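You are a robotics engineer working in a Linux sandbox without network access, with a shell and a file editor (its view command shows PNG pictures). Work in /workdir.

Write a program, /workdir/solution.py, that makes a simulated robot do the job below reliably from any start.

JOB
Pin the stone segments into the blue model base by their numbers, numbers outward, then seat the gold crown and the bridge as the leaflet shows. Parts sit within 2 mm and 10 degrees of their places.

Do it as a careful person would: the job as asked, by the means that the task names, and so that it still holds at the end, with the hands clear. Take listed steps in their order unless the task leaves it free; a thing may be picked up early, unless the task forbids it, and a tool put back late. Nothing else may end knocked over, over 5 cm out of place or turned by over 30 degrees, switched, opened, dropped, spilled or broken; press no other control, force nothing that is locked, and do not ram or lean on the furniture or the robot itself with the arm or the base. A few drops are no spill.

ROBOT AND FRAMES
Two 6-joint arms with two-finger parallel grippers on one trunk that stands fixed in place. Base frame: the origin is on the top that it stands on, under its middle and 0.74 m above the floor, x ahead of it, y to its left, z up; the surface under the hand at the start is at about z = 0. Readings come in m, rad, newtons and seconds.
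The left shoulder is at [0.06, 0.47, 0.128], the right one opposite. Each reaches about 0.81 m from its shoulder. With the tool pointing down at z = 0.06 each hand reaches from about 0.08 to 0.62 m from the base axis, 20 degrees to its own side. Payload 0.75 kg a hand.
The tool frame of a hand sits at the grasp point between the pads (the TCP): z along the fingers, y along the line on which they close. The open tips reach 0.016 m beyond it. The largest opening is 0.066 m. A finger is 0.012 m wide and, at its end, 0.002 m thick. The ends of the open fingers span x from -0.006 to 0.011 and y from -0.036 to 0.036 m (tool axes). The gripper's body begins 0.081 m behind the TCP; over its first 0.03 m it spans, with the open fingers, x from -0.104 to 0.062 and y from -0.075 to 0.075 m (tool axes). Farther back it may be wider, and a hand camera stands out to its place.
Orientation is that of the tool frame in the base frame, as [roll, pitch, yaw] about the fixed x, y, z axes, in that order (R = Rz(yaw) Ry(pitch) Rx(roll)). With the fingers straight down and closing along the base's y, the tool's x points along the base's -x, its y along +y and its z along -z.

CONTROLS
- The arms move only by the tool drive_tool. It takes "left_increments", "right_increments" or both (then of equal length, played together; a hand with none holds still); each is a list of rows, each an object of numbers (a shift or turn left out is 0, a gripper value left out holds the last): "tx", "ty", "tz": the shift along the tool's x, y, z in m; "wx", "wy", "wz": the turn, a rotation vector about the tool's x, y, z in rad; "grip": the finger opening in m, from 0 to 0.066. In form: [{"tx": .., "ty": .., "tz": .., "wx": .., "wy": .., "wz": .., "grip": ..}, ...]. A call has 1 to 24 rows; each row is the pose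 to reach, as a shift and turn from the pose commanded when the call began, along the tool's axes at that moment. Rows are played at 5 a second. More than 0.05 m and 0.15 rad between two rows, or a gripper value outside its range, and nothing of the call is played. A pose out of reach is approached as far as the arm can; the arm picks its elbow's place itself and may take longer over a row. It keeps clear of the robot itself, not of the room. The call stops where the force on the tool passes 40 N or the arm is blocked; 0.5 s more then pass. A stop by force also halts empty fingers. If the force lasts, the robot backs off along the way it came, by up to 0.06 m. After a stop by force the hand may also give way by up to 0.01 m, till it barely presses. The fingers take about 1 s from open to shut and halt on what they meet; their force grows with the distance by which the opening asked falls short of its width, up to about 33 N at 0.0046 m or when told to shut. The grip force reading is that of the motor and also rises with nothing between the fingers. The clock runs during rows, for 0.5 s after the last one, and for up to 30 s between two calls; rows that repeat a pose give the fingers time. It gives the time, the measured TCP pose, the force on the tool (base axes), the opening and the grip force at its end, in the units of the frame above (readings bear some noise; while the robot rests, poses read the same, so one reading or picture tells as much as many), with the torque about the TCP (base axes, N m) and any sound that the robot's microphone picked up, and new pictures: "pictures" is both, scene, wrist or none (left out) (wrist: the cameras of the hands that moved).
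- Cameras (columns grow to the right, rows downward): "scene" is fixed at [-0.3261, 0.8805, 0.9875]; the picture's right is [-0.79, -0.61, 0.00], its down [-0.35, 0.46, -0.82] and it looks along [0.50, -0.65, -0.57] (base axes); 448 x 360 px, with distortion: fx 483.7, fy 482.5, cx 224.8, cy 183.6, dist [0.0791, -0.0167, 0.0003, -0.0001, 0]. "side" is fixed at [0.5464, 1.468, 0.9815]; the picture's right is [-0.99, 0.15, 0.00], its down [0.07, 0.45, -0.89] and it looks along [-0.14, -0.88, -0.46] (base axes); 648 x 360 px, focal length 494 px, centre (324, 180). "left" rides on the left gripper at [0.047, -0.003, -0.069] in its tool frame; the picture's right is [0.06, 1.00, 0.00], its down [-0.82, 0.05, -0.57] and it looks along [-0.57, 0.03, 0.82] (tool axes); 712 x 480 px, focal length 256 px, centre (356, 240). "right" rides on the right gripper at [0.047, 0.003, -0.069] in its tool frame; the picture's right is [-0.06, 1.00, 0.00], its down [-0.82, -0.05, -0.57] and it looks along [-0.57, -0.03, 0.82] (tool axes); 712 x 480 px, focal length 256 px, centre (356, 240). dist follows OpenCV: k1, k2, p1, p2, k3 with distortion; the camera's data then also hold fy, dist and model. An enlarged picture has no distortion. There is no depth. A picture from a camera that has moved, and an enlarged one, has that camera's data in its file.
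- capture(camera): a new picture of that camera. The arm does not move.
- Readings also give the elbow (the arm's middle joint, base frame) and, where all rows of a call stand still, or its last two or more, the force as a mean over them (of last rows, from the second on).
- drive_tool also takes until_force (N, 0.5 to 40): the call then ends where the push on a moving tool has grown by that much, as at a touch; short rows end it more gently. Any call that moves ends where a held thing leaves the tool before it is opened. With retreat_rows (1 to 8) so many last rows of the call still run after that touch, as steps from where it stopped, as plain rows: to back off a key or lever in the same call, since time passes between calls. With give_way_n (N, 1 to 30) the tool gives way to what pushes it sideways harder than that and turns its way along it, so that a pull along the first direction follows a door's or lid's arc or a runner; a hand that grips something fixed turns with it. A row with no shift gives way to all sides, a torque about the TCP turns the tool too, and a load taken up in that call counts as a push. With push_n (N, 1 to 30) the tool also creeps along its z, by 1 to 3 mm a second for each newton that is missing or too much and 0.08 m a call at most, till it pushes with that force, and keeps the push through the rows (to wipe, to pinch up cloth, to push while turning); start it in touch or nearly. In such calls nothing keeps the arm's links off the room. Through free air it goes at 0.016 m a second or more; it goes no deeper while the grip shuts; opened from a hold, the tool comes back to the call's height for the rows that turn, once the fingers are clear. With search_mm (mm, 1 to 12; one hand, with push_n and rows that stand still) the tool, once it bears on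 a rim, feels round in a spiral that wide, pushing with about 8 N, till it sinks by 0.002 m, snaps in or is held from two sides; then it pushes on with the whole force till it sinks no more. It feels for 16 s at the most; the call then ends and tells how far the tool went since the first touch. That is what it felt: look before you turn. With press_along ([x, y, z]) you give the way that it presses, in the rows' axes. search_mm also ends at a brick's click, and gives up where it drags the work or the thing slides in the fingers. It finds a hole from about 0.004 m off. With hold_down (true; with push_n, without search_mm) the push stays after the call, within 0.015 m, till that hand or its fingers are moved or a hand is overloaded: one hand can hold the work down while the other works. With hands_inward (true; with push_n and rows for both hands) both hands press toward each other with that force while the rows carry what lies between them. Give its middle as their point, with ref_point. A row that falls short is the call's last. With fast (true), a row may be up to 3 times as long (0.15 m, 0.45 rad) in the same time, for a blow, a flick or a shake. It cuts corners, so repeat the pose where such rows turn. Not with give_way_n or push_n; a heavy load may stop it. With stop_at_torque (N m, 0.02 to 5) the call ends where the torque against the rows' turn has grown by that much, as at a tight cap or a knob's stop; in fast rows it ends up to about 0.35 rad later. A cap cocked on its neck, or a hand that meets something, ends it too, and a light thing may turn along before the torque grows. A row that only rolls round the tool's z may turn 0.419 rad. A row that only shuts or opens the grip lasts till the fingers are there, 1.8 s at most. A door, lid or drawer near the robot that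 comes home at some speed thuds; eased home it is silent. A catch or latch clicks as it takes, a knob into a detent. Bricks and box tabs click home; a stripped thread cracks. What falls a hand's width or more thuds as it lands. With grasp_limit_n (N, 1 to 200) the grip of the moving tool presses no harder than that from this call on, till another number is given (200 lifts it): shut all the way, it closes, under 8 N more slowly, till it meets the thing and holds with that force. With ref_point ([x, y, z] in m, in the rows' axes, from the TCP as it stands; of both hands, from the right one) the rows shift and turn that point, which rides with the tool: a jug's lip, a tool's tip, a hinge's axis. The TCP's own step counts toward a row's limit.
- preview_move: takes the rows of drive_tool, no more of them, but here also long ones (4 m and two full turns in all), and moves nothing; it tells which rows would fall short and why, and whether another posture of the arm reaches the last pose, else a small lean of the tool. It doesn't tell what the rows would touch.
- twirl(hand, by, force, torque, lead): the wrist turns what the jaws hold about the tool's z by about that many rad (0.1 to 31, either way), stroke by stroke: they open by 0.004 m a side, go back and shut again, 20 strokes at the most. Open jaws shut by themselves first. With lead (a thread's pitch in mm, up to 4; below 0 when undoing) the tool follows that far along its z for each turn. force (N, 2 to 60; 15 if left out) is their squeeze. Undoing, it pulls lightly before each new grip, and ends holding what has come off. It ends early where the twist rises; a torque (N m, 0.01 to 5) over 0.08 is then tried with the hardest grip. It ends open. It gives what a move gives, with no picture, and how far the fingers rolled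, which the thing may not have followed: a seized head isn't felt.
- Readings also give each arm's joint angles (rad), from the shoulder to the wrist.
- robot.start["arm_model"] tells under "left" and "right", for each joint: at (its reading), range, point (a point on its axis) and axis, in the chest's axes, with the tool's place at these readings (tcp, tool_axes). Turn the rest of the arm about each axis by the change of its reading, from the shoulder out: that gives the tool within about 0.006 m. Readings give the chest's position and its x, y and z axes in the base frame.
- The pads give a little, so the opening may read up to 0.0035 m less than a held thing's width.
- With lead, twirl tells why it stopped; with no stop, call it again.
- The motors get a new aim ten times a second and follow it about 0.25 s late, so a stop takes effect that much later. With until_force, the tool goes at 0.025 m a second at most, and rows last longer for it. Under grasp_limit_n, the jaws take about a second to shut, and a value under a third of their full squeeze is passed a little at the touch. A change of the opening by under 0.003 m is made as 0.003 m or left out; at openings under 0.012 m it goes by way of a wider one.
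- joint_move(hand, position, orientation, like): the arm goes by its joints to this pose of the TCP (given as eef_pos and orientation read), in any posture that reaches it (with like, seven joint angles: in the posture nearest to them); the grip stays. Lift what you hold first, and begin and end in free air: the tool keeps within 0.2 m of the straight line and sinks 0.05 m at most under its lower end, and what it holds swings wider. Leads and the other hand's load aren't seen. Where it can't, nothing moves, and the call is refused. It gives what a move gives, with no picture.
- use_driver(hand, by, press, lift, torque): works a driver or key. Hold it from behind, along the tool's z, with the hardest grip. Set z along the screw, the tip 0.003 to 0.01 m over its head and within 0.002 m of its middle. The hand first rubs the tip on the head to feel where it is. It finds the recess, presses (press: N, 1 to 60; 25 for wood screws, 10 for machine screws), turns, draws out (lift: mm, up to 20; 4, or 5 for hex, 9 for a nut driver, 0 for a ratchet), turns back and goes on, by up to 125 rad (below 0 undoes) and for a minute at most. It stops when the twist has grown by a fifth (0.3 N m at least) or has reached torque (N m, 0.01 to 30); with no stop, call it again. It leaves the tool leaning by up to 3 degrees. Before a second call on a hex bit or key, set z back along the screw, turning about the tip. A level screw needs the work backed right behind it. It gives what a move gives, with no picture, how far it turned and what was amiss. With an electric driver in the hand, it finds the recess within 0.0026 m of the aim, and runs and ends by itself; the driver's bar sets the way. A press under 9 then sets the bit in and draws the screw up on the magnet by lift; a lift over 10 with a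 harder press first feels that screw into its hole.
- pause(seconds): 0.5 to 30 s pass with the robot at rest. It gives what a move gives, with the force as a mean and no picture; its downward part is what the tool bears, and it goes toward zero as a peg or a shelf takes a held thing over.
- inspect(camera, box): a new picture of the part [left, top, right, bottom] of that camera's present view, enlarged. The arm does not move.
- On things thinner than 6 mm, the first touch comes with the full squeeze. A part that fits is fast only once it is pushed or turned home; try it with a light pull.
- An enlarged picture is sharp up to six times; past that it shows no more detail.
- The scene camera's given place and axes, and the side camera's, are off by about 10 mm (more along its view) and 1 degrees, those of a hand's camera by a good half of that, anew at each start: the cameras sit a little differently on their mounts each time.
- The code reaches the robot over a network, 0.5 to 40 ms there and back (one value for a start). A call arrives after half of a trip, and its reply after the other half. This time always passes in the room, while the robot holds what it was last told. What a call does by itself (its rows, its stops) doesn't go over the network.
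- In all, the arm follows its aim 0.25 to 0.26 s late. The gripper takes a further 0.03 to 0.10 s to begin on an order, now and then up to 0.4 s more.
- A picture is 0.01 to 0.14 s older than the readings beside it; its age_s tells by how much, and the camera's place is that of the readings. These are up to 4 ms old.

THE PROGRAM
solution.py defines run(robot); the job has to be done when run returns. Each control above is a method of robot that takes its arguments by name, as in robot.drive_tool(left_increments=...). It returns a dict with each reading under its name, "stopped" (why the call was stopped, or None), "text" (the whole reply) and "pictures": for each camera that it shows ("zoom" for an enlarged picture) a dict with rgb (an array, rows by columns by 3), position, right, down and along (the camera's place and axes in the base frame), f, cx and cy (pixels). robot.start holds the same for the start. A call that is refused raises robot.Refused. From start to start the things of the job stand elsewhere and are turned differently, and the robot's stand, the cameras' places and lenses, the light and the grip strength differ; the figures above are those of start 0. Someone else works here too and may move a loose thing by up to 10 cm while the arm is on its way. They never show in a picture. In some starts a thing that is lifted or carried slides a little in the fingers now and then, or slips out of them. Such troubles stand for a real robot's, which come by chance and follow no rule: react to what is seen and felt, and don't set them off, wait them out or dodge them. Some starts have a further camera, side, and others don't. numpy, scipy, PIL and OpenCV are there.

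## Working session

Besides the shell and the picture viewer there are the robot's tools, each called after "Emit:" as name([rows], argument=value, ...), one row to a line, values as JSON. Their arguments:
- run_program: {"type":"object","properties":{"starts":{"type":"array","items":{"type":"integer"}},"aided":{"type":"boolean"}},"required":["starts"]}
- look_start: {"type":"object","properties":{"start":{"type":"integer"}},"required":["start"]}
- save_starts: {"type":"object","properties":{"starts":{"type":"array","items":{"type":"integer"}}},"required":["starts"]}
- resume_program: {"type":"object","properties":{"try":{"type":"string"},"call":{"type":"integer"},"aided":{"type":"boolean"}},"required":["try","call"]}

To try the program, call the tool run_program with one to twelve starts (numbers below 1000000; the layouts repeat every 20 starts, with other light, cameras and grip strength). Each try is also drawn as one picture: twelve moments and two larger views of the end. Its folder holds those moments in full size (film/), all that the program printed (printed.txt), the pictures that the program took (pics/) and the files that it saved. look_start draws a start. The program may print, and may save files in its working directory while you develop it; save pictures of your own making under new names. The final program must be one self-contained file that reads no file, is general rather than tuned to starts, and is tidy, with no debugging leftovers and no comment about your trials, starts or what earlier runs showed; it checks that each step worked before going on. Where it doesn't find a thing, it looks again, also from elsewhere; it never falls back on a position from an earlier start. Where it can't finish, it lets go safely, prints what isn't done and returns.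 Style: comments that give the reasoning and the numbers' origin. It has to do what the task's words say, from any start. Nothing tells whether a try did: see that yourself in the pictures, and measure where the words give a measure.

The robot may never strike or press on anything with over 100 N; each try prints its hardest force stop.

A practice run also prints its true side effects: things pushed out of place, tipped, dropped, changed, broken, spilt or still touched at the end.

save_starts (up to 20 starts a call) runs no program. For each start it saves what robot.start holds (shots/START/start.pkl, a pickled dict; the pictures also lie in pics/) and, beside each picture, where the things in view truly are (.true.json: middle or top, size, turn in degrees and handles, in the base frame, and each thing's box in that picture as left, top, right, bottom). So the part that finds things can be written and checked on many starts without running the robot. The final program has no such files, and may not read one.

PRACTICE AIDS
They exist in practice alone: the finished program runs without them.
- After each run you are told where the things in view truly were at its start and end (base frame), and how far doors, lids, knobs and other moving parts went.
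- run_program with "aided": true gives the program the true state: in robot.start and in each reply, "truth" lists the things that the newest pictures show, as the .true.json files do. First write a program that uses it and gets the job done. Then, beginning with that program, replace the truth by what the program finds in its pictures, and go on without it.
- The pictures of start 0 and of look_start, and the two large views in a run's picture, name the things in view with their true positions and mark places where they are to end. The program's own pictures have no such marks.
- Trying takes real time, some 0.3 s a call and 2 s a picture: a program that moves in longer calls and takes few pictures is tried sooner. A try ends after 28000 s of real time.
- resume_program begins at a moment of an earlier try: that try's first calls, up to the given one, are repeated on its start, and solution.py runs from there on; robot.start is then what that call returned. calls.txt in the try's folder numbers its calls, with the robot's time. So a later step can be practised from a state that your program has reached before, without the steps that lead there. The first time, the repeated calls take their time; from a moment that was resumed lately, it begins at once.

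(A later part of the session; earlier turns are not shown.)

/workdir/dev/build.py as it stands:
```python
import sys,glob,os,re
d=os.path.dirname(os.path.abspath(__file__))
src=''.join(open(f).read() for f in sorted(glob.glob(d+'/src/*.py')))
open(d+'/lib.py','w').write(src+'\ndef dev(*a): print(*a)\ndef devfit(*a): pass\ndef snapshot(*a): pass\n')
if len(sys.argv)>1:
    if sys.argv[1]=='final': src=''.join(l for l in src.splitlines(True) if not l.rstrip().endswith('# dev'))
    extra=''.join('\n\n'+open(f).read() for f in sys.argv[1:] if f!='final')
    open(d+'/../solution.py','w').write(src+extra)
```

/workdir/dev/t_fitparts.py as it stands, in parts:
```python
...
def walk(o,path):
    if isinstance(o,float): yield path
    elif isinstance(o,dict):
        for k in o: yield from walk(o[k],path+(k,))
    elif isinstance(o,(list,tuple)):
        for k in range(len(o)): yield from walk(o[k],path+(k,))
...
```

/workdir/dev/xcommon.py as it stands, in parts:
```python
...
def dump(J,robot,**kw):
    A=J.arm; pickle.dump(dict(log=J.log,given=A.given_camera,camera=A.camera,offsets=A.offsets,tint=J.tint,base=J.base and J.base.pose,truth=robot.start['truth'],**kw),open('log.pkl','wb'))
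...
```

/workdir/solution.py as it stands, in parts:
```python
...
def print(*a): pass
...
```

```bash
cd /workdir/dev && python3 build.py final && cd .. && python3 -m py_compile solution.py && wc solution.py && grep -n -i -E "dev\b|devfit|snapshot|traceback|open\(|pickle|truth|TODO" solution.py; python3 -m pyflakes solution.py 2>&1 | head; sed -n 1,330p solution.py
```

```text
  2573  16654 135574 solution.py
python3.13: No module named pyflakes
"""Builds the dental die model with the right arm and its hand camera."""
from contextlib import suppress
from copy import copy
from dataclasses import dataclass, field
from functools import cached_property, lru_cache
from itertools import chain, islice, product

import cv2
import numpy as np
from scipy.optimize import least_squares
from scipy.spatial import ConvexHull
from scipy.spatial.transform import Rotation

MM = 0.001
DEG = np.pi / 180


# ---------------------------------------------------------------------------
# Poses (4 x 4 matrices; most helpers also take stacks of them)
# ---------------------------------------------------------------------------

def shift(x, y, z):
    pose = np.eye(4)
    pose[:3, 3] = x, y, z
    return pose


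def turn(axis, angle):
    """The turn about the axis 'x', 'y' or 'z' by one angle or by an array of them."""
    angle = np.asarray(angle, float)
    i, j = {"x": (1, 2), "y": (2, 0), "z": (0, 1)}[axis]
    pose = np.tile(np.eye(4), angle.shape + (1, 1))
    pose[..., i, i] = pose[..., j, j] = np.cos(angle)
    pose[..., j, i] = np.sin(angle)
    pose[..., i, j] = -np.sin(angle)
    return pose


def inverse(pose):
    back = np.array(pose)
    back[..., :3, :3] = np.swapaxes(pose[..., :3, :3], -1, -2)
    back[..., :3, 3] = -np.einsum("...ij,...j->...i", back[..., :3, :3], pose[..., :3, 3])
    return back


def carry(pose, points):
    """Points, given in the axes of a pose (or of each in a stack), in the outer axes."""
    points = np.asarray(points, float)
    if points.ndim == 1:
        return pose[..., :3, :3] @ points + pose[..., :3, 3]
    return points @ np.swapaxes(pose[..., :3, :3], -1, -2) + pose[..., None, :3, 3]


def nudged(pose, step):
    """The pose shifted by step[:3] and turned about its own origin by step[3:], in the outer axes."""
    moved = np.array(pose)
    moved[..., :3, :3] = Rotation.from_rotvec(step[3:]).as_matrix() @ pose[..., :3, :3]
    moved[..., :3, 3] += step[:3]
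    return moved


def step_between(start, end):
    """The step with which nudged() leads from start to end."""
    spin = Rotation.from_matrix(end[..., :3, :3] @ np.swapaxes(start[..., :3, :3], -1, -2))
    return np.concatenate([end[..., :3, 3] - start[..., :3, 3], spin.as_rotvec()], -1)


def gap_between(one, other):
    """The distance and the angle between two poses."""
    step = step_between(one, other)
    return np.linalg.norm(step[..., :3], axis=-1), np.linalg.norm(step[..., 3:], axis=-1)


def unit(vectors):
    return vectors / np.maximum(np.linalg.norm(vectors, axis=-1, keepdims=True), 1e-12)


def heading(pose):
    """The angle of a pose's x axis about the vertical."""
    return np.arctan2(pose[..., 1, 0], pose[..., 0, 0])


def levelled(pose):
    return shift(*pose[:3, 3]) @ turn("z", heading(pose))


# ---------------------------------------------------------------------------
# The right arm's kinematics (lengths and ranges as in robot.start["arm_model"])
# ---------------------------------------------------------------------------

SHOULDER = np.array([0.06, -0.47, 0.128])
UPPER_ARM, ELBOW_OFFSET, FOREARM, HAND = 0.3, 0.06, 0.3, 0.2
# The joints' ranges, less a margin. Elbow and wrist stay bent by 0.3 rad, off their singular poses.
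JOINT_LOW = np.array([-1.2, -1.7, 0.52, -1.9, 0.30, -2.97])
JOINT_HIGH = np.array([2.3, 1.16, 2.95, 1.9, 2.14, 2.97])
FINGERS_DOWN = turn("y", np.pi)


def link_poses(joints):
    """The poses of the upper arm's rear corner, the elbow, the wrist and the tool."""
    q = np.moveaxis(np.asarray(joints, float), -1, 0)
    corner = shift(*SHOULDER) @ turn("z", q[0]) @ turn("y", q[1]) @ shift(0, 0, UPPER_ARM)
    elbow = corner @ shift(ELBOW_OFFSET, 0, 0) @ turn("y", q[2])
    wrist = elbow @ shift(0, 0, FOREARM) @ turn("z", q[3]) @ turn("y", q[4])
    return corner, elbow, wrist, wrist @ turn("z", q[5]) @ shift(0, 0, HAND)


def joints_for(tool):
    """The joint angles, elbow up, for a tool pose; NaN where it is out of reach."""
    wrist = tool[..., :3, 3] - HAND * tool[..., :3, 2] - SHOULDER
    out, up = np.hypot(wrist[..., 0], wrist[..., 1]), wrist[..., 2]
    upper, slant = np.hypot(UPPER_ARM, ELBOW_OFFSET), np.arctan2(ELBOW_OFFSET, UPPER_ARM)
    cosine = (out ** 2 + up ** 2 - upper ** 2 - FOREARM ** 2) / (2 * upper * FOREARM)
    bend = np.arccos(np.where(abs(cosine) <= 1, cosine, np.nan))
    waist = np.arctan2(wrist[..., 1], wrist[..., 0])
    lean = np.arctan2(out, up) - np.arctan2(FOREARM * np.sin(bend), upper + FOREARM * np.cos(bend))
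    rest = inverse(turn("z", waist) @ turn("y", lean + bend)) @ tool
    return np.stack([waist, lean - slant, bend + slant,
                     np.arctan2(rest[..., 1, 2], rest[..., 0, 2]),
                     np.arccos(np.clip(rest[..., 2, 2], -1, 1)),
                     np.arctan2(rest[..., 2, 1], -rest[..., 2, 0])], -1)


# ---------------------------------------------------------------------------
# Solid models: what the camera's edges are matched with
# ---------------------------------------------------------------------------

class Loft:
    """A solid skinned over rings of corners (rings x corners x 3, in mm).

    Faces that meet at more than `crease` show an edge; else only the outline shows.
    `trust` weighs its edges in a fit: low where the model is only a likeness.
    """

    def __init__(self, rings, paint, crease=20 * DEG, trust=1.0, spacing=0.7):
        rings = np.asarray(rings, float) * MM
        self.paint, self.trust = paint, trust
        self.corners = rings.reshape(-1, 3)
        hull = ConvexHull(self.corners)
        self.outer_corners = self.corners[hull.vertices]
        self.planes = np.unique(hull.equations.round(6), axis=0)

        beside = np.roll(rings, -1, axis=1)
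        sides = unit(np.cross(beside[1:] - rings[:-1], rings[1:] - beside[:-1]))
        caps = unit(np.cross(rings, beside).sum(1))
        faces = np.concatenate([np.broadcast_to(-caps[0], (1,) + sides.shape[1:]), sides,
                                np.broadcast_to(caps[-1], (1,) + sides.shape[1:])])
        faces = faces * np.sign(caps[0] @ (rings[-1] - rings[0]).mean(0))
        pairs = [(rings, beside, faces[:-1], faces[1:]),
                 (rings[:-1], rings[1:], np.roll(faces[1:-1], 1, axis=1), faces[1:-1])]
        start, end, one, other = (np.concatenate([p[i].reshape(-1, 3) for p in pairs]) for i in range(4))
        sharp = (one * other).sum(1) < np.cos(crease)
        self.samples = edge_samples(start, end, one, other, sharp, spacing * MM)

    def moved(self, pose):
        other = copy(self)
        other.corners, other.outer_corners = carry(pose, self.corners), carry(pose, self.outer_corners)
        other.planes = self.planes @ inverse(pose)
        directions = (self.samples[:, 3:12].reshape(-1, 3, 3) @ pose[:3, :3].T).reshape(-1, 9)
        other.samples = np.column_stack([carry(pose, self.samples[:, :3]), directions, self.samples[:, 12]])
        return other


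def edge_samples(start, end, one, other, sharp, spacing):
    """Rows of point, direction, the two faces' normals and sharpness, evenly along edges."""
    counts = np.maximum(np.round(np.linalg.norm(end - start, axis=1) / spacing), 1).astype(int)
    edge = np.repeat(np.arange(len(start)), counts)
    along = np.concatenate([(np.arange(n) + 0.5) / n for n in counts])[:, None]
    points = start[edge] + along * (end - start)[edge]
    return np.column_stack([points, unit(end - start)[edge], one[edge], other[edge], sharp[edge]])


class Shape:
    """A rigid thing: lofts, and outlines (mm) that are cut into its upper faces."""

    def __init__(self, lofts, outlines=()):
        self.lofts = lofts
        blocks = [loft.samples for loft in lofts]
        for outline in np.asarray(outlines, float) * MM:
            up = np.tile([0.0, 0.0, 1.0], (len(outline), 1))
            blocks.append(edge_samples(outline, np.roll(outline, -1, axis=0), up, up, np.ones(len(up)), 0.7 * MM))
        samples = np.concatenate(blocks)
        self.points, self.directions, self.one, self.other = np.split(samples[:, :12], 4, axis=1)
        self.sharp = samples[:, 12] > 0
        self.owner = np.concatenate([np.full(len(b), i if i < len(lofts) else 0) for i, b in enumerate(blocks)])
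        self.trust = np.array([loft.trust for loft in lofts])[self.owner]
        corners = np.concatenate([loft.outer_corners for loft in lofts])
        self.hull = ConvexHull(corners)
        self.corners = corners[self.hull.vertices]
        self.middle = (corners.min(0) + corners.max(0)) / 2
        self.radius = np.linalg.norm(corners - self.middle, axis=1).max()

    def shown_edges(self, eye):
        """The samples that show from a point in its own axes, and the way across each edge."""
        sight = eye - self.points
        front_one, front_other = (self.one * sight).sum(1) > 0, (self.other * sight).sum(1) > 0
        shown = np.flatnonzero((front_one != front_other) | (self.sharp & front_one))
        for index, loft in enumerate(self.lofts):
            shown = shown[(self.owner[shown] == index) | ~hidden_by(loft, eye, self.points[shown], -0.05 * MM)]
        across = np.where(self.sharp[shown, None], np.cross(self.directions[shown], sight[shown]),
                          self.one[shown] + self.other[shown])
        return shown, unit(across)


def hidden_by(loft, eye, points, margin):
    """Which points the loft's hull, grown by a margin, hides from the eye."""
    at_eye = loft.planes[:, :3] @ eye + loft.planes[:, 3] - margin
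    rate = (points - eye) @ loft.planes[:, :3].T
    crossing = -at_eye / np.where(rate == 0, 1e-12, rate)
    enters = np.where(rate < 0, crossing, 0).max(1)
    return enters < np.where(rate >= 0, crossing, 1).min(1).clip(max=1)


def rectangle(length, width, z):
    return [(length / 2 * i, width / 2 * j, z) for i, j in ((1, 1), (-1, 1), (-1, -1), (1, -1))]


def rounded(length, width, corner, z):
    """A ring like a rectangle with its corners cut."""
    half = [(length / 2, width / 2 - corner), (length / 2 - corner, width / 2),
            (corner - length / 2, width / 2), (-length / 2, width / 2 - corner)]
    return [(side * x, side * y, z) for side in (1, -1) for x, y in half]


def box(x, y, z, paint="black", spacing=8.0):
    """The box that spans the ranges x, y and z (mm)."""
    return Loft([[(x[i], y[j], level) for i, j in ((1, 1), (0, 1), (0, 0), (1, 0))] for level in z], paint, spacing=spacing)


def circle(radius, z, x=0.0, y=0.0, corners=12):
    """A ring of corners that encloses a circle."""
    angles = np.arange(corners) * 2 * np.pi / corners
    radius = radius / np.cos(np.pi / corners)
    return np.column_stack([x + radius * np.cos(angles), y + radius * np.sin(angles), np.full(corners, z)])


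@dataclass(eq=False)
class Thing:
    """A shape in its place, and how far the arm is to stay from it."""
    shape: Shape
    pose: np.ndarray
    margin: float = 3 * MM

    @property
    def middle(self):
        return carry(self.pose, self.shape.middle)

    def distances(self, points, reach):
        """How far points lie outside of it (a little less by its corners), up to `reach`."""
        found = np.full(len(points), reach)
        near = np.flatnonzero(((points - self.middle) ** 2).sum(1) < (self.shape.radius + reach) ** 2)
        if len(near):
            local = carry(inverse(self.pose), points[near])
            for loft in self.shape.lofts:
                found[near] = np.minimum(found[near], (local @ loft.planes[:, :3].T + loft.planes[:, 3]).max(1))
        return found


def clearances(points, things, reach=15 * MM):
    """The room (up to `reach`) between each point and the nearest thing, beyond that thing's margin."""
    flat = points.reshape(-1, 3)
    low, high, found = flat.min(0), flat.max(0), np.full(len(flat), reach)
    for thing in things:
        if np.linalg.norm(thing.middle - np.clip(thing.middle, low, high)) < thing.shape.radius + reach + thing.margin:
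            found = np.minimum(found, thing.distances(flat, reach + thing.margin) - thing.margin)
    return found.reshape(points.shape[:-1])


BASE_TOP = 30 * MM
SLOT_SIZE = (3.3, 7.54)
# The middle (mm) of each of the base's slots 1 to 9, and the way outward there (degrees).
SLOT_PLACES = [(-26.87, 18.13, -175.9), (-25.63, 7.94, -169.3), (-20.51, -7.27, -152.9),
               (-7.88, -19.97, -111.9), (6.93, -20.33, -70.9), (18.27, -11.12, -33.6),
               (23.21, -1.04, -19.8), (25.54, 7.52, -11.1), (26.84, 17.72, -4.3)]
# A segment's axes: the origin where the pin leaves the stone, y outward, z up to the teeth.
SLOTS = {number: shift(x * MM, y * MM, 0) @ turn("z", (angle - 90) * DEG)
         for number, (x, y, angle) in enumerate(SLOT_PLACES, 1)}
HALF_OUTLINE = [(11.11, -39.26), (29.25, -29.19), (44.39, -1.93), (44.39, 30.32), (37.35, 35.39)]
BASE_OUTLINE = HALF_OUTLINE + [(-x, y) for x, y in reversed(HALF_OUTLINE)]


def slot_outline(pose):
    return carry(pose, np.array(rectangle(*SLOT_SIZE, 0)) * MM) / MM


BLUE_BLOCK = Shape([Loft([[(x, y, z) for x, y in BASE_OUTLINE] for z in (-14, 0)], "blue", spacing=1.5)])
# With the dark disc under it, and the three studs on that.
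BASE = Shape(BLUE_BLOCK.lofts + [Loft([circle(56, z, corners=16) for z in (-30, -14)], "dark", spacing=50)] +
             [Loft([circle(3.5, z, x, y, 6) for z in (-14, -9)], "white", spacing=50) for x, y in ((0, 39), (-42, -18), (42, -18))])

RACK_TOP, RACK_PITCH = 18 * MM, 34 * MM


class Rack(Shape):
    """A white bar with a row of slots; its origin is the middle of its top."""

    def __init__(self, count):
        self.length = count * RACK_PITCH + 4 * MM
        self.slots = [shift((i - (count - 1) / 2) * RACK_PITCH, 0, 0) for i in range(count)]
        super().__init__([Loft([rounded(self.length / MM, 40, 3, z) for z in (-RACK_TOP / MM, 0)], "white",
                               crease=50 * DEG, spacing=1.5)], [slot_outline(pose) for pose in self.slots])


RACKS = [Rack(4), Rack(5)]
STAND_TOP = 10 * MM


# ---------------------------------------------------------------------------
# The parts (mm and degrees), fitted to close pictures of each from several sides
# ---------------------------------------------------------------------------

# Half of the stone's cross-section, as (y, z): under teeth, under a stump, and in the gap.
PROFILE = [(8.1, 0.0), (8.1, 11.05), (5.35, 17.0)]
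DIE_PROFILE = [(8.1, 0.0), (8.1, 11.1), (5.3, 16.2)]
GAP_PROFILE = [(8.1, 0.0), (8.1, 11.1), (3.6, 15.4)]
# The pin's sections: thickness, width and z.
PIN = [(2.8, 6.9, 0.0), (2.8, 6.9, -7.0), (1.2, 4.1, -11.05)]
# Kinds of tooth: half length, half width, height, how square each side view is, and the plan.
TEETH = {"molar": (4.5, 5.1, 6.7, 5.8, 4.8, 3.5), "premolar": (3.1, 4.3, 6.85, 4.7, 4.5, 2.6),
         "canine": (3.45, 3.7, 8.1, 2.85, 1.4, 2.25), "central": (3.65, 3.1, 7.9, 8.0, 0.9, 2.85),
         "lateral": (2.8, 3.1, 7.9, 7.5, 0.9, 2.8)}
# The stumps' sections: length, width and z.
STUMPS = {"large": [(5.55, 6.3, 16.2), (3.95, 4.7, 20.35)], "small": [(4.15, 5.15, 16.2), (2.7, 3.8, 20.3)]}
# Each segment's two cut faces (x, y and turn), and what stands on it (kind, x, y and turn).
CUTS = {1: ((-4.4, -0.05, 2.4), (4.45, 0.0, -1.4)), 2: ((-4.8, -0.15, 4.6), (4.85, -0.15, -4.3)),
        3: ((-10.05, -1.4, 19.8), (10.3, -1.1, -11.5)), 4: ((-6.95, -1.2, 20.7), (7.0, -1.2, -20.4)),
        5: ((-6.95, -1.25, 20.9), (7.0, -1.2, -20.1)), 6: ((-6.8, -0.75, 10.4), (6.8, -0.75, -15.6)),
        7: ((-3.4, -0.1, 4.4), (3.45, -0.1, -3.9)), 8: ((-4.4, -0.1, 3.2), (4.45, -0.15, -5.0)),
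        9: ((-4.85, -0.05, 1.8), (4.85, -0.1, -2.9))}
TOPS = {1: [("molar", 0.0, 0.0, 0.0)], 2: [("large", 0.0, 0.0, 0.0)],
```

```bash
cd /workdir && cat > dev/lint.py <<'EOF'
import ast,sys,re,collections
s=open('/workdir/solution.py').read()
t=ast.parse(s)
defs=collections.OrderedDict()
uses=collections.Counter()
for n in ast.walk(t):
    if isinstance(n,ast.Name):
        if isinstance(n.ctx,ast.Load): uses[n.id]+=1
        else: defs.setdefault(n.id,n.lineno)
    elif isinstance(n,ast.Attribute):
        if isinstance(n.ctx,ast.Load): uses[n.attr]+=1
        else: defs.setdefault(n.attr,n.lineno)
    elif isinstance(n,(ast.FunctionDef,ast.ClassDef)): defs.setdefault(n.name,n.lineno)
    elif isinstance(n,ast.alias): defs.setdefault((n.asname or n.name),0)
    elif isinstance(n,ast.arg): defs.setdefault(n.arg,n.lineno)
for k,l in defs.items():
    if not uses[k] and not k.startswith('_'): print('unused',k,l)
# unused locals/args per function
for f in ast.walk(t):
    if isinstance(f,ast.FunctionDef):
        st={};ld=set()
        for n in ast.walk(f):
            if isinstance(n,ast.Name):
                if isinstance(n.ctx,ast.Load): ld.add(n.id)
                else: st.setdefault(n.id,n.lineno)
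            elif isinstance(n,ast.arg): st.setdefault(n.arg,n.lineno)
        for k,l in st.items():
            if k not in ld and not k.startswith('_') and k!='self': print('local unused',f.name,k,l)
import builtins
for k in uses:
    pass
names={n.id for n in ast.walk(t) if isinstance(n,ast.Name) and isinstance(n.ctx,ast.Load)}
print('undefined',[n for n in names if n not in defs and not hasattr(builtins,n)])
L=s.splitlines()
print('long',[(i+1,len(l)) for i,l in enumerate(L) if len(l)>125])
print('trail',[i+1 for i,l in enumerate(L) if l!=l.rstrip()])
print('3blank',[m.start() for m in re.finditer(r'\n\n\n\n',s)])
print('maxlen',max(map(len,L)), sum(len(l)>120 for l in L))
EOF
python3 dev/lint.py; grep -n "print(" solution.py
```

```text
unused run 2567
unused porcelain 752
undefined ['reason']
long [(289, 132), (410, 134), (864, 131), (915, 126), (1077, 136), (1109, 126), (1190, 129), (1264, 133), (1267, 132), (1269, 130), (1305, 136), (1318, 127), (1369, 126), (1395, 128), (1424, 136), (1425, 127), (1429, 132), (1503, 129), (1508, 136), (1541, 127), (1603, 127), (1670, 129), (1686, 127), (1752, 127), (1885, 132), (1973, 136), (1997, 127), (2061, 143), (2076, 149), (2085, 129), (2110, 149), (2130, 134), (2150, 152), (2187, 133), (2217, 127), (2226, 128), (2270, 130), (2281, 144), (2340, 130), (2370, 142), (2372, 130), (2393, 127), (2400, 135), (2404, 128), (2573, 130)]
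trail []
3blank []
maxlen 152 70
2454:                print(f"Planning anew for part {name}: {reason}.")
2554:                print(f"Looking again (part {self.current}): {trouble}.")
2573:    print("Not done: seating " + ", ".join(undone) + "." if undone else "All nine segments, the crown and the bridge are seated.")
```

```bash
cd /workdir && sed -n '/^class Job/,$p' solution.py | head -140
```

```text
class Job:
    # So many troubles with one part, and it is left out.
    PATIENCE = 10

    def __init__(self, robot):
        self.arm, self.scene = Arm(robot), Scene()
        self.mover = Mover(self.arm, self.scene)
        self.scout = Scout(self.mover)
        self.handler = Handler(self.scout)
        self.mapped = False     # whether the Scene is up to date
        self.current = None     # the name of the part that is being worked on
        self.checked = set()    # the parts that were last seen well seated
        self.troubles = dict.fromkeys([None, *PARTS], 0)
        self.troubles_in_hand = 0

    def check(self, name):
        """Makes sure that a part sits right; one that stands high is pressed, and else taken out again."""
        self.current = name
        self.checked.discard(name)
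        for depth in (6 * MM, 14 * MM, 0):
            if self.scout.height_in_seat(name) < 1.3 * MM:
                return self.checked.add(name)
            if depth:
                self.handler.press(name, depth)
        self.scene.parts[name].holder = None
        raise Trouble("it does not go home")

    def wanted(self):
        """The parts, in the leaflet's order, that are not given up; a cap also needs what it covers."""
        return [name for name in PARTS if all(self.troubles[each] < self.PATIENCE for each in (name, *COVERS.get(name, ())))]

    def assemble(self):
        """Goes on from whatever state the work is in, to its end."""
        scene, handler = self.scene, self.handler
        if not scene.base:
            self.scout.calibrate()
        if not self.mapped:
            # Each survey holds the camera differently, so that the fingers hide something else.
            self.scout.explore(0.5 * np.sin(2.4 * sum(self.troubles.values())), handler.held)
            self.mapped = True
        if handler.held and (self.troubles_in_hand > 1 or handler.held not in self.wanted()):
            handler.set_down()
            raise Trouble("it has been set down for a new grip")
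        for name in self.wanted():
            if name not in scene.seated:
                self.current = name
                if name not in scene.parts and name != handler.held:
                    raise Trouble("it has not been found")
                handler.install(name)
                self.check(name)
            elif name not in self.checked:
                self.check(name)
        # A later step may have upset an earlier one.
        for name in sorted(self.wanted(), key=lambda name: COVERS.get(name, (name,))[-1]):
            self.check(name)

    def recover(self, trouble):
        """Gets the hand clear, and forgets what may no longer be true."""
        arm, scene, handler = self.arm, self.scene, self.handler
        self.troubles[self.current] += 1
        self.mapped = False
        if arm.has_lost_load():
            handler.hold(None, None)
        self.troubles_in_hand = self.troubles_in_hand + 1 if handler.held else 0
        lost = getattr(trouble, "thing", None)
        scene.racks = [rack for rack in scene.racks if rack is not lost]
        for name, part in list(scene.parts.items()):
            if part is lost or (name == self.current and part.holder is not scene.base):
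                del scene.parts[name]
                self.checked.discard(name)
                scene.spots.append(Thing(SPOT, shift(*part.middle[:2], scene.level_at(part.middle))))
        self.lift()
        self.mover.note_failure(arm.joints)

    def lift(self):
        """Draws the hand straight up out of whatever it is among, without what it was not meant to hold."""
        arm = self.arm
        with suppress(Trouble, arm.robot.Refused):
            if not self.handler.held and arm.grip == 0:
                arm.set_grip(arm.opening + SPARE_OPENING)
            if self.mover.lowest(arm.pose) < Mover.CRUISE_HEIGHT - 20 * MM:
                arm.slide(raised(arm.pose, HOVER))

    def work(self):
        while self.troubles[None] < self.PATIENCE and sum(self.troubles.values()) < 4 * self.PATIENCE:
            try:
                return self.assemble()
            except Exception as trouble:    # whatever it was, the remedy is to get clear and look again
                print(f"Looking again (part {self.current}): {trouble}.")
                self.recover(trouble)

    def withdraw(self):
        """Sets down what is still held, and takes the hand well away from the model."""
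        with suppress(Trouble, self.arm.robot.Refused):
            if self.handler.held:
                self.handler.set_down()
        self.lift()
        with suppress(Trouble, self.arm.robot.Refused):
            self.mover.travel(HUB)


def run(robot):
    park_left_arm(robot)
    job = Job(robot)
    job.work()
    job.withdraw()
    undone = [str(name) for name in PARTS if name not in job.checked]
    print("Not done: seating " + ", ".join(undone) + "." if undone else "All nine segments, the crown and the bridge are seated.")
```

```bash
cd /workdir && sed -n 735,765p solution.py; grep -n "porcelain" solution.py; python3 -c "import black" 2>&1; cd dev/src && awk 'length>120 && !/# dev$/ {print FILENAME":"FNR": "$0}' *.py
```

```text
class Colours:
    """A picture's pixels by kind.

    Against the table, grey and white are tinted about (0.12, 0.05), the stone (0.35, -0.38),
    brass (0.25, -0.65), gold (0.3, -1.1), porcelain (0.17, -0.1), the stumps (0.9, 0) and the base (-0.15, 0.25).
    """

    def __init__(self, picture, tint):
        self.picture = picture
        red, blue = self.red, self.blueness = np.moveaxis(tints(picture.rgb) - tint, -1, 0)
        self.free = ~hand_mask(picture)
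        self.bright = picture.rgb.max(2)
        greenish = self.free & (np.hypot(red + 0.03, blue + 0.01) < 0.095)
        self.level = np.percentile(self.bright[greenish], 70) if greenish.sum() > 500 else np.median(self.bright)
        self.table = greenish & (self.bright > 0.3 * self.level)
        self.warm = (red - blue > 0.36) & (self.bright > 0.15 * self.level)
        self.porcelain = (np.hypot(red - 0.18, blue + 0.12) < 0.1) & (self.bright > 0.6 * self.level)
        self.blue = self.free & (blue - red > 0.25) & (red < -0.03) & (self.bright > 0.3 * self.level)
        grey = self.free & ~self.table & (np.hypot(red - 0.13, blue - 0.03) < 0.17)
        self.pale = grey & (self.bright > 0.85 * self.level)
        self.dark = grey & ~self.pale


# ---------------------------------------------------------------------------
# The arm: calibrated readings, and moves that allow for the joints' friction
# ---------------------------------------------------------------------------

class Trouble(Exception):
    """A step has not worked; the caller looks again and plans anew."""

740:    brass (0.25, -0.65), gold (0.3, -1.1), porcelain (0.17, -0.1), the stumps (0.9, 0) and the base (-0.15, 0.25).
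752:        self.porcelain = (np.hypot(red - 0.18, blue + 0.12) < 0.1) & (self.bright > 0.6 * self.level)
1391:        """Where there are things of a part's colour ("warm" or "porcelain") and of about its size."""
2101:            self.mark_spots(views, "porcelain")
Traceback (most recent call last):
  File "<string>", line 1, in <module>
    import black
ModuleNotFoundError: No module named 'black'
c_solids.py:106:     return Loft([[(x[i], y[j], level) for i, j in ((1, 1), (0, 1), (0, 0), (1, 0))] for level in z], paint, spacing=spacing)
d_models.py:23:              [Loft([circle(3.5, z, x, y, 6) for z in (-14, -9)], "white", spacing=50) for x, y in ((0, 39), (-42, -18), (42, -18))])
d_parts.py:72:     return Shape([stone_body(GAP_PROFILE if number == 8 else DIE_PROFILE if number in (2, 7, 9) else PROFILE, CUTS[number]),
d_parts.py:104: ON_STAND = {name: shift(x * MM, y * MM, PLATE[3] * MM) @ turn("z", angle * DEG) for name, (x, y, angle) in SEATS.items()}
d_parts.py:105: ON_BASE = {**SLOTS, "crown": SLOTS[2] @ shift(0, 0, DIE_PROFILE[2][1] * MM), "bridge": SLOTS[8] @ shift(0, 0, DIE_PROFILE[2][1] * MM)}
d_robot_model.py:19:     return [[(x, side * (opening / MM / 2 + y), z) for x, y in ((low, inner), (high, inner), (high, outer), (low, outer))]
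e_vision.py:96:         self.offsets = steps[2:-2] + np.clip(0.5 * (before - after) / np.minimum(before - 2 * here + after, -1e-6), -1, 1)
g_arm.py:63:     fine = np.vstack([aims[0], *(np.linspace(a, b, 2 + int(abs(b - a).max() / 0.01))[1:] for a, b in zip(aims, aims[1:]))])
g_arm.py:108:                 self.note(self.robot.joint_move(hand="right", position=tool[:3, 3].tolist(), like=self.reply["right_joint angles"],
g_arm.py:109:                                                 orientation=Rotation.from_matrix(tool[:3, :3]).as_euler("xyz").tolist()))
g_arm.py:162:             ways = (np.sign(steps) * (abs(steps) > 1e-4) * (np.ptp(goals, axis=0) > self.LEAST_STEP))[[0, *range(len(steps))]]
h_room.py:50:         stations = np.array([self.arm.joints, joints_for(HUB), *joints_for(np.array([shift(0, 0, 30 * MM) @ pose, nearer]))])
h_room.py:109:             across = np.vstack([up[-1], *(np.linspace(a, b, 2 + int(abs(b - a).max() / 0.06))[1:] for a, b in zip(across, across[1:]))])
h_room.py:141:         aside, farther = np.array(list(product((-0.25, -0.1) if len(arm.load) else (0.1, 0.3, 0.5), (0, 0.02, 0.05, 0.09)))).T
h_room.py:149:                 + 0.05 * abs(joints - arm.joints).sum(-1) + 0.15 * (1 + poses[..., 2, 2]) + 0.3 * self.failures_near(joints))
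i_calibration.py:48:     picture = arm.look(carry(arm.pose, np.concatenate([tips + (x, y, 0) for x, y in product((-0.032, 0.018), (-0.025, 0.025))])))
i_calibration.py:52:     starts = [shift(x, y, z) for x, y in product(np.arange(-16, 16.1, 1.6) * MM, repeat=2) for z in (-5 * MM, 0, 5 * MM)]
j_survey.py:25:             rows += list(((picture.pixels(middle + MM * np.eye(3)) - picture.pixels(middle)) @ DIRECTIONS).T / (scale * MM))
j_survey.py:62:         poses, misfits = match_outlines(BLUE_BLOCK, shift(*middle) @ turn("z", np.arange(90) * 4 * DEG), [(picture, rim_of(pixels))])
j_survey.py:65:             fit = fit_edges(picture, model_with(seated), Fit(pose, spread((2 * MM, 2 * MM, 6 * MM), 2.5 * DEG)), [hand_in(picture)])
j_survey.py:67:             fit = fit_edges(picture, model_with(seated), Fit(fit.pose, spread(10 * MM, 5 * DEG)), [hand_in(picture)], fit.pose, 2)
j_survey.py:101:             before, behind = (picture.pixels(carry(pose, np.linspace((x, -length / 2, 0), (x, length / 2, 0), 60)))[None]
j_survey.py:103:             shown = length * (sample(colours.table.astype(np.float32), before) * sample(colours.pale.astype(np.float32), behind)).mean()
j_survey.py:116:         paper += (sample((colours.pale & ~covered(picture, others)).astype(np.float32), pixels) * picture.holds(pixels)).sum(1)
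j_survey.py:167:         mask = cv2.morphologyEx((self.share(kind, height) > 0.6).astype(np.uint8), cv2.MORPH_CLOSE, np.ones((5, 5), np.uint8))
j_survey.py:185:         return new + [old for old in known if not any(self.is_bare(carry(old.pose, (x, 0, 0))) for x in (-0.03, 0, 0.03))
j_survey.py:193:             for pixels in regions(cv2.dilate((getattr(colours, kind) & clear).astype(np.uint8), np.ones((3, 3), np.uint8)), 30):
j_survey.py:222:                 clutter.append(Thing(Shape([Loft([[(x, y, z) for x, y in rim] for z in (0, 17)], "black", spacing=50)]), np.eye(4), MM))
j_survey.py:223:         room = cv2.distanceTransform((cv2.blur(np.nan_to_num(self.table), (5, 5)) > 0.6).astype(np.uint8), cv2.DIST_L2, 5) * MM
j_survey.py:227:         worth, points = np.minimum(room, 0.06) - 0.2 * abs(reach - 0.35) - by_mast - (room < 0.025) - (self.cells[..., 1] > 0.1), []
k_recognition.py:19:         downs = [(0, 0, -1), (-np.cos(left), -np.sin(left), 0), (np.cos(right), np.sin(right), 0), (0, 1, 0), (0, -1, 0)]
k_recognition.py:55:         self.odds = np.dstack([(2 * chances[paint] - 1) * (colours.free & ~known) for paint in PAINTS]).astype(np.float32)
k_recognition.py:70:         corners = [(picture.pixels(carry(poses, loft.outer_corners)) - centres[:, None]) * shrink + half for loft in shape.lofts]
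k_recognition.py:75:             window = cv2.warpAffine(odds, np.c_[np.eye(2), half + slack + 0.5 - (centre + 0.5) * shrink], (2 * (half + slack) + 1,) * 2)
k_recognition.py:77:             poses[i, :3, 3] += picture.at_height(centre + (np.array(place) - slack) / shrink, middles[i, 2]) - middles[i]
k_recognition.py:108:     return np.arccos(way @ axis / distance) < 1.2 * np.arccos(axis @ corner) + np.arcsin(min(thing.shape.radius / distance, 1))
k_recognition.py:170:     return [Guess(name, Fit(pose, spread(1.2 * MM, 5 * DEG))) for score, name, pose in found[:32] if score > 0.7 * found[0][0]]
l_planning.py:20:         return Grips(*(np.concatenate([getattr(self, key), getattr(other, key)]) for key in ("poses", "widths", "costs")))
l_planning.py:32:                 (90, ((ends.min() + ends.max()) / 2, slant / 12, 7), (7 - slant / 30, 7), np.ptp(ends), 0.7 + slant / 22)]
l_planning.py:48:             hand = shift(x * MM, 0, z * halves[1] * MM) @ turn("z", flip) @ turn("y", pitch) @ FINGERS_DOWN @ shift(*-FINGER_TIP)
l_planning.py:64:     poses[:, :3, 3] = ends[:3, 3] + np.einsum("nij,nj->ni", poses[:, :3, :3], np.column_stack([x, 0 * x, z]) * MM - FINGER_TIP)
l_planning.py:130:             self.costs[stop] += 2.5 * np.clip((55 * MM - eye_level) / (20 * MM), 0, 1) * (self.places[stop].holder is not None)
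l_planning.py:157:             self.costs[place, abs(self.grips.poses[:, :3, :3] - self.grips.poses[grip, :3, :3]).max((1, 2)) < 1e-6] = np.inf
m_scout.py:69:         return next((rack for rack in self.racks if pose[2, 2] > 0.95 and rack.distances(pose[None, :3, 3], 1.0)[0] < 3 * MM), None)
m_scout.py:89:         for x, y, z, yaw, pitch in ((0.27, -0.27, 0.27, 0, 0.15), (0.27, -0.15, 0.27, 0, 0.0), (0.22, -0.22, 0.22, 0.3, 0.5),
m_scout.py:126:                 (0, 0.2, 0, 0.2), (1.2, -0.3, 0.2, 0.17), (2.4, 0.3, 0, 0.17), (0, 0.75, 0.3, 0.24), (0, -0.35, 0, 0.17),
m_scout.py:158:                 pose[:3, 3] = (x - x_less, y + 0.08 * twist, 0) - pose[:3, :3] @ (arm.camera[:3, 3] + 0.29 * np.array([-0.12, 0, 0.99]))
m_scout.py:182:                         found = find_base(self.colours(self.arm.look(middle + circle(0.075, 0))), scene.leaflets, scene.seated)
m_scout.py:247:         found = [(spot, self.guesses_at(spot, names)) for spot in sorted(scene.spots, key=lambda spot: bearing(spot.middle))]
m_scout.py:248:         for spot, guesses in sorted((pair for pair in found if pair[1]), key=lambda pair: (not pair[1][0].read, -np.mean(pair[1][0].matches))):
m_scout.py:263:             fit = fit_edges(view.picture, STAND, Fit(stand.pose @ turn("z", half), spread(2.5 * MM, (0.3 * DEG, 0.3 * DEG, 2 * DEG))), view.blockers)
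m_scout.py:273:                 scene.spots = [spot for spot in scene.spots if np.linalg.norm((spot.middle - cap.fit.pose[:3, 3])[:2]) > 20 * MM]
m_scout.py:298:         picture = self.arm.look(carry(prior.pose, shape.middle + 1.1 * (shape.corners - shape.middle) + 3 * MM * unit(shape.corners - shape.middle)))
m_scout.py:319:         fit = self.sighting(shape, prior, [other for other in {*scene.solids, *apart} if other not in whole], thing is not scene.base)
m_scout.py:339:             fits = [fit_edges(view.picture, part.shape, Fit(shift(0, 0, z * MM) @ seat, spread(np.array([0.4, 0.4, 1.2]) * MM, 2 * DEG)), view.blockers)
m_scout.py:347:             if (fit.match > 0.72 and np.linalg.norm(error[:2, 3]) < 1.4 * MM and gap_between(seat, fit.pose)[1] < 7 * DEG
n_handling.py:26:         return [socket(name, ON_BASE[name] @ turn("z", half), self.scene.base) for half in ((0, np.pi) if name == "crown" else (0,))]
n_handling.py:56:         for stops, leeway, limit in ((racks, 0.5 * MM, 6.5), (racks + table, 0.5 * MM, 20), (racks + table, 2.8 * MM, np.inf)):
n_handling.py:57:             cost, grip, place = Route(self.mover, grips, start, self.seats(name), stops, ignore, leeway).first_step(limit)
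n_handling.py:66:         return width + next((spare for spare in spares if room_to_work(self.mover, hand, width, spare, ignore) > 0), spares[-1])
n_handling.py:111:         slides = np.array([(x, 0, z) for x in np.arange(-8, 8.1, 0.8) for z in np.arange(-6, 9.1, 1.5)]) * MM @ arm.pose[:3, :3].T
n_handling.py:122:                 fit = fit_edges(view.picture, shape, seen_from(inverse(arm.pose), Fit(inverse(arm.pose) @ pose, doubt)), view.blockers, pose, 6)
n_handling.py:184:             arm.settle(self.hand_for(place, x, 0, place.poised), self.in_hand.pose @ end, np.array([0.5, 0.8, 1.0]) * MM, tries=4)
n_handling.py:219:         for point, pose in product(self.scene.free, orientations(heading(arm.pose) + np.pi + np.arange(8) * np.pi / 4, (0, 0.4, -0.4), (0,))):
n_handling.py:221:             if mover.room(joints_for(np.array([pose, raised(pose, HOVER)])), arm.opening + 2 * SPARE_OPENING, loaded=False) > -MM:
n_handling.py:242:                 cost = pose[2, 2] + np.ptp(across) / (20 * MM) - min(room, 0) / MM + self.mover.failures_near(joints_for(pose))
n_handling.py:249:         corners, others = carry(part.pose, part.shape.corners), [thing for thing in self.scene.things + OWN_PARTS if thing is not part]
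n_handling.py:253:             way = np.array([shift(along * np.cos(angle), along * np.sin(angle), 2 * MM) for along in np.linspace(0, length, 9)])
o_job.py:36:         return [name for name in PARTS if all(self.troubles[each] < self.PATIENCE for each in (name, *COVERS.get(name, ())))]
o_job.py:122:     print("Not done: seating " + ", ".join(undone) + "." if undone else "All nine segments, the crown and the bridge are seated.")
```

```bash
cd /workdir/dev && cp -r src /tmp/src_prewrap && cp ../solution.py /tmp/final_prewrap.py && cat > wrap.py <<'EOF'
import glob,io,tokenize,ast
W=120
def wrap_file(f):
    s=open(f).read()
    while True:
        L=s.split('\n')
        toks=list(tokenize.generate_tokens(io.StringIO(s).readline))
        stack=[];cands={}
        prev=None
        for t in toks:
            ln=t.start[0]
            if stack and prev is not None and prev.end[0]==ln and t.type not in (tokenize.NL,tokenize.COMMENT):
                kind=None
                if t.string=='for': kind=0
                elif t.string in('if','else') : kind=0.3
                elif t.string in('and','or'): kind=0.2
                elif prev.string==',' and t.string not in ')]}': kind=0.4
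                elif t.string in '+-' and t.string and prev.end[1]<t.start[1] and L[ln-1][t.end[1]]==' ': kind=0.7
                elif t.string in ('*','@') and prev.end[1]<t.start[1] and L[ln-1][t.end[1]]==' ': kind=0.9
                if kind is not None: cands.setdefault(ln,[]).append((len(stack)+kind,t.start[1],stack[-1][1]+1))
            if t.type==tokenize.OP and t.string in '([{': stack.append(t.start)
            elif t.type==tokenize.OP and t.string in ')]}': stack.pop()
            prev=t
        done=True
        for i,l in enumerate(L):
            if len(l)>W and not l.endswith('# dev') and l not in skip:
                ok=[(d,-c,ind) for d,c,ind in cands.get(i+1,[]) if len(l[:c].rstrip())<=W and ind+len(l)-c<=W]
                if not ok: print('MANUAL',f,i+1,l); skip.add(l); continue
                d,c,ind=min(ok);c=-c
                L[i]=l[:c].rstrip()+'\n'+' '*ind+l[c:]
                print(L[i]);
                s='\n'.join(L);done=False;break
        if done: break
    assert ast.dump(ast.parse(s))==ast.dump(ast.parse(open(f).read()))
    open(f,'w').write(s)
skip=set()
for f in sorted(glob.glob('src/*.py')): wrap_file(f)
EOF
python3 wrap.py
```

```text
    return Loft([[(x[i], y[j], level) for i, j in ((1, 1), (0, 1), (0, 0), (1, 0))] for level in z], paint,
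                spacing=spacing)Traceback (most recent call last):
  File "/workdir/dev/wrap.py", line 37, in <module>
    for f in sorted(glob.glob('src/*.py')): wrap_file(f)
                                            ~~~~~~~~~^^^
  File "/workdir/dev/wrap.py", line 18, in wrap_file
    elif t.string in '+-' and t.string and prev.end[1]<t.start[1] and L[ln-1][t.end[1]]==' ': kind=0.7
                                                                      ~~~~~~~^^^^^^^^^^
IndexError: string index out of range
```

```bash
cd /workdir/dev && sed -i "s/L\[ln-1\]\[t.end\[1\]\]==' '/L[ln-1][t.end[1]:t.end[1]+1]==' '/g" wrap.py && python3 wrap.py
```

```text
             [Loft([circle(3.5, z, x, y, 6) for z in (-14, -9)], "white", spacing=50)
              for x, y in ((0, 39), (-42, -18), (42, -18))])
    return Shape([stone_body(GAP_PROFILE if number == 8 else DIE_PROFILE if number in (2, 7, 9)
                             else PROFILE, CUTS[number]),
ON_STAND = {name: shift(x * MM, y * MM, PLATE[3] * MM) @ turn("z", angle * DEG)
            for name, (x, y, angle) in SEATS.items()}
ON_BASE = {**SLOTS, "crown": SLOTS[2] @ shift(0, 0, DIE_PROFILE[2][1] * MM),
           "bridge": SLOTS[8] @ shift(0, 0, DIE_PROFILE[2][1] * MM)}
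    return [[(x, side * (opening / MM / 2 + y), z)
             for x, y in ((low, inner), (high, inner), (high, outer), (low, outer))]
        self.offsets = steps[2:-2] + np.clip(0.5 * (before - after) / np.minimum(before - 2 * here + after, -1e-6), -1,
                                             1)
    fine = np.vstack([aims[0],
                      *(np.linspace(a, b, 2 + int(abs(b - a).max() / 0.01))[1:] for a, b in zip(aims, aims[1:]))])
                self.note(self.robot.joint_move(hand="right", position=tool[:3, 3].tolist(),
                                                like=self.reply["right_joint angles"],
                                                orientation=Rotation.from_matrix(tool[:3,
                                                                                      :3]).as_euler("xyz").tolist()))
            ways = (np.sign(steps) * (abs(steps) > 1e-4)
                    * (np.ptp(goals, axis=0) > self.LEAST_STEP))[[0, *range(len(steps))]]
        stations = np.array([self.arm.joints, joints_for(HUB),
                             *joints_for(np.array([shift(0, 0, 30 * MM) @ pose, nearer]))])
            across = np.vstack([up[-1], *(np.linspace(a, b, 2 + int(abs(b - a).max() / 0.06))[1:]
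                                          for a, b in zip(across, across[1:]))])
        aside, farther = np.array(list(product((-0.25, -0.1) if len(arm.load)
                                               else (0.1, 0.3, 0.5), (0, 0.02, 0.05, 0.09)))).T
                + 0.05 * abs(joints - arm.joints).sum(-1) + 0.15 * (1 + poses[..., 2, 2])
                + 0.3 * self.failures_near(joints))
    picture = arm.look(carry(arm.pose,
                             np.concatenate([tips + (x, y, 0) for x, y in product((-0.032, 0.018), (-0.025, 0.025))])))
    starts = [shift(x, y, z) for x, y in product(np.arange(-16, 16.1, 1.6) * MM, repeat=2)
              for z in (-5 * MM, 0, 5 * MM)]
            rows += list(((picture.pixels(middle + MM * np.eye(3)) - picture.pixels(middle)) @ DIRECTIONS).T / (scale
                                                                                                                * MM))
        poses, misfits = match_outlines(BLUE_BLOCK, shift(*middle) @ turn("z", np.arange(90) * 4 * DEG),
                                        [(picture, rim_of(pixels))])
            fit = fit_edges(picture, model_with(seated), Fit(pose, spread((2 * MM, 2 * MM, 6 * MM), 2.5 * DEG)),
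                            [hand_in(picture)])
            fit = fit_edges(picture, model_with(seated), Fit(fit.pose, spread(10 * MM, 5 * DEG)), [hand_in(picture)],
                            fit.pose, 2)
            before, behind = (picture.pixels(carry(pose,
                                                   np.linspace((x, -length / 2, 0), (x, length / 2, 0), 60)))[None]
            shown = length * (sample(colours.table.astype(np.float32), before)
                              * sample(colours.pale.astype(np.float32), behind)).mean()
        paper += (sample((colours.pale & ~covered(picture, others)).astype(np.float32), pixels)
                  * picture.holds(pixels)).sum(1)
        mask = cv2.morphologyEx((self.share(kind, height) > 0.6).astype(np.uint8), cv2.MORPH_CLOSE,
                                np.ones((5, 5), np.uint8))
        return new + [old
                      for old in known if not any(self.is_bare(carry(old.pose, (x, 0, 0))) for x in (-0.03, 0, 0.03))
            for pixels in regions(cv2.dilate((getattr(colours, kind) & clear).astype(np.uint8),
                                             np.ones((3, 3), np.uint8)), 30):
                clutter.append(Thing(Shape([Loft([[(x, y, z) for x, y in rim] for z in (0, 17)], "black", spacing=50)]),
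                                     np.eye(4), MM))
        room = cv2.distanceTransform((cv2.blur(np.nan_to_num(self.table), (5, 5)) > 0.6).astype(np.uint8), cv2.DIST_L2,
                                     5) * MM
MANUAL src/j_survey.py 239         worth, points = np.minimum(room, 0.06) - 0.2 * abs(reach - 0.35) - by_mast - (room < 0.025) - (self.cells[..., 1] > 0.1), []
        downs = [(0, 0, -1), (-np.cos(left), -np.sin(left), 0), (np.cos(right), np.sin(right), 0), (0, 1, 0),
                 (0, -1, 0)]
        self.odds = np.dstack([(2 * chances[paint] - 1) * (colours.free & ~known)
                               for paint in PAINTS]).astype(np.float32)
        corners = [(picture.pixels(carry(poses, loft.outer_corners)) - centres[:, None]) * shrink + half
                   for loft in shape.lofts]
            window = cv2.warpAffine(odds, np.c_[np.eye(2), half + slack + 0.5 - (centre + 0.5) * shrink],
                                    (2 * (half + slack) + 1,) * 2)
            poses[i, :3, 3] += picture.at_height(centre + (np.array(place) - slack) / shrink,
                                                 middles[i, 2]) - middles[i]
MANUAL src/k_recognition.py 113     return np.arccos(way @ axis / distance) < 1.2 * np.arccos(axis @ corner) + np.arcsin(min(thing.shape.radius / distance, 1))
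    return [Guess(name, Fit(pose, spread(1.2 * MM, 5 * DEG)))
            for score, name, pose in found[:32] if score > 0.7 * found[0][0]]
        return Grips(*(np.concatenate([getattr(self, key), getattr(other, key)])
                       for key in ("poses", "widths", "costs")))
                (90, ((ends.min() + ends.max()) / 2, slant / 12, 7), (7 - slant / 30, 7), np.ptp(ends),
                 0.7 + slant / 22)]
            hand = shift(x * MM, 0,
                         z * halves[1] * MM) @ turn("z", flip) @ turn("y", pitch) @ FINGERS_DOWN @ shift(*-FINGER_TIP)
    poses[:, :3, 3] = ends[:3, 3] + np.einsum("nij,nj->ni", poses[:, :3, :3],
                                              np.column_stack([x, 0 * x, z]) * MM - FINGER_TIP)
            self.costs[stop] += 2.5 * np.clip((55 * MM - eye_level) / (20 * MM), 0,
                                              1) * (self.places[stop].holder is not None)
            self.costs[place,
                       abs(self.grips.poses[:, :3, :3] - self.grips.poses[grip, :3, :3]).max((1, 2)) < 1e-6] = np.inf
        return next((rack for rack in self.racks if pose[2, 2] > 0.95
                     and rack.distances(pose[None, :3, 3], 1.0)[0] < 3 * MM), None)
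        for x, y, z, yaw, pitch in ((0.27, -0.27, 0.27, 0, 0.15), (0.27, -0.15, 0.27, 0, 0.0),
                                    (0.22, -0.22, 0.22, 0.3, 0.5),
                (0, 0.2, 0, 0.2), (1.2, -0.3, 0.2, 0.17), (2.4, 0.3, 0, 0.17), (0, 0.75, 0.3, 0.24),
                                                                  (0, -0.35, 0, 0.17),
                pose[:3, 3] = (x - x_less, y + 0.08 * twist,
                               0) - pose[:3, :3] @ (arm.camera[:3, 3] + 0.29 * np.array([-0.12, 0, 0.99]))
                        found = find_base(self.colours(self.arm.look(middle + circle(0.075, 0))), scene.leaflets,
                                          scene.seated)
        found = [(spot, self.guesses_at(spot, names))
                 for spot in sorted(scene.spots, key=lambda spot: bearing(spot.middle))]
        for spot, guesses in sorted((pair for pair in found if pair[1]),
                                    key=lambda pair: (not pair[1][0].read, -np.mean(pair[1][0].matches))):
            fit = fit_edges(view.picture, STAND, Fit(stand.pose @ turn("z", half),
                                                     spread(2.5 * MM, (0.3 * DEG, 0.3 * DEG, 2 * DEG))), view.blockers)
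                scene.spots = [spot for spot in scene.spots
                               if np.linalg.norm((spot.middle - cap.fit.pose[:3, 3])[:2]) > 20 * MM]
        picture = self.arm.look(carry(prior.pose, shape.middle + 1.1 * (shape.corners - shape.middle)
                                      + 3 * MM * unit(shape.corners - shape.middle)))
        fit = self.sighting(shape, prior, [other for other in {*scene.solids, *apart} if other not in whole],
                            thing is not scene.base)
MANUAL src/m_scout.py 350             fits = [fit_edges(view.picture, part.shape, Fit(shift(0, 0, z * MM) @ seat, spread(np.array([0.4, 0.4, 1.2]) * MM, 2 * DEG)), view.blockers)
            if (fit.match > 0.72 and np.linalg.norm(error[:2, 3]) < 1.4 * MM
                and gap_between(seat, fit.pose)[1] < 7 * DEG
        return [socket(name, ON_BASE[name] @ turn("z", half), self.scene.base)
                for half in ((0, np.pi) if name == "crown" else (0,))]
        for stops, leeway, limit in ((racks, 0.5 * MM, 6.5), (racks + table, 0.5 * MM, 20),
                                     (racks + table, 2.8 * MM, np.inf)):
            cost, grip, place = Route(self.mover, grips, start, self.seats(name), stops, ignore,
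                                      leeway).first_step(limit)
        return width + next((spare for spare in spares if room_to_work(self.mover, hand, width, spare, ignore) > 0),
                            spares[-1])
        slides = np.array([(x, 0, z) for x in np.arange(-8, 8.1, 0.8)
                           for z in np.arange(-6, 9.1, 1.5)]) * MM @ arm.pose[:3, :3].T
                fit = fit_edges(view.picture, shape, seen_from(inverse(arm.pose), Fit(inverse(arm.pose) @ pose, doubt)),
                                view.blockers, pose, 6)
            arm.settle(self.hand_for(place, x, 0, place.poised), self.in_hand.pose @ end,
                       np.array([0.5, 0.8, 1.0]) * MM, tries=4)
        for point, pose in product(self.scene.free, orientations(heading(arm.pose) + np.pi + np.arange(8) * np.pi / 4,
                                                                 (0, 0.4, -0.4), (0,))):
            if mover.room(joints_for(np.array([pose, raised(pose, HOVER)])), arm.opening + 2 * SPARE_OPENING,
                          loaded=False) > -MM:
MANUAL src/n_handling.py 251                 cost = pose[2, 2] + np.ptp(across) / (20 * MM) - min(room, 0) / MM + self.mover.failures_near(joints_for(pose))
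        corners, others = carry(part.pose, part.shape.corners), [thing for thing in self.scene.things + OWN_PARTS
                                                                 if thing is not part]
            way = np.array([shift(along * np.cos(angle), along * np.sin(angle), 2 * MM)
                            for along in np.linspace(0, length, 9)])
        return [name
                for name in PARTS if all(self.troubles[each] < self.PATIENCE for each in (name, *COVERS.get(name, ())))]
    print("Not done: seating " + ", ".join(undone) + "." if undone
          else "All nine segments, the crown and the bridge are seated.")
```

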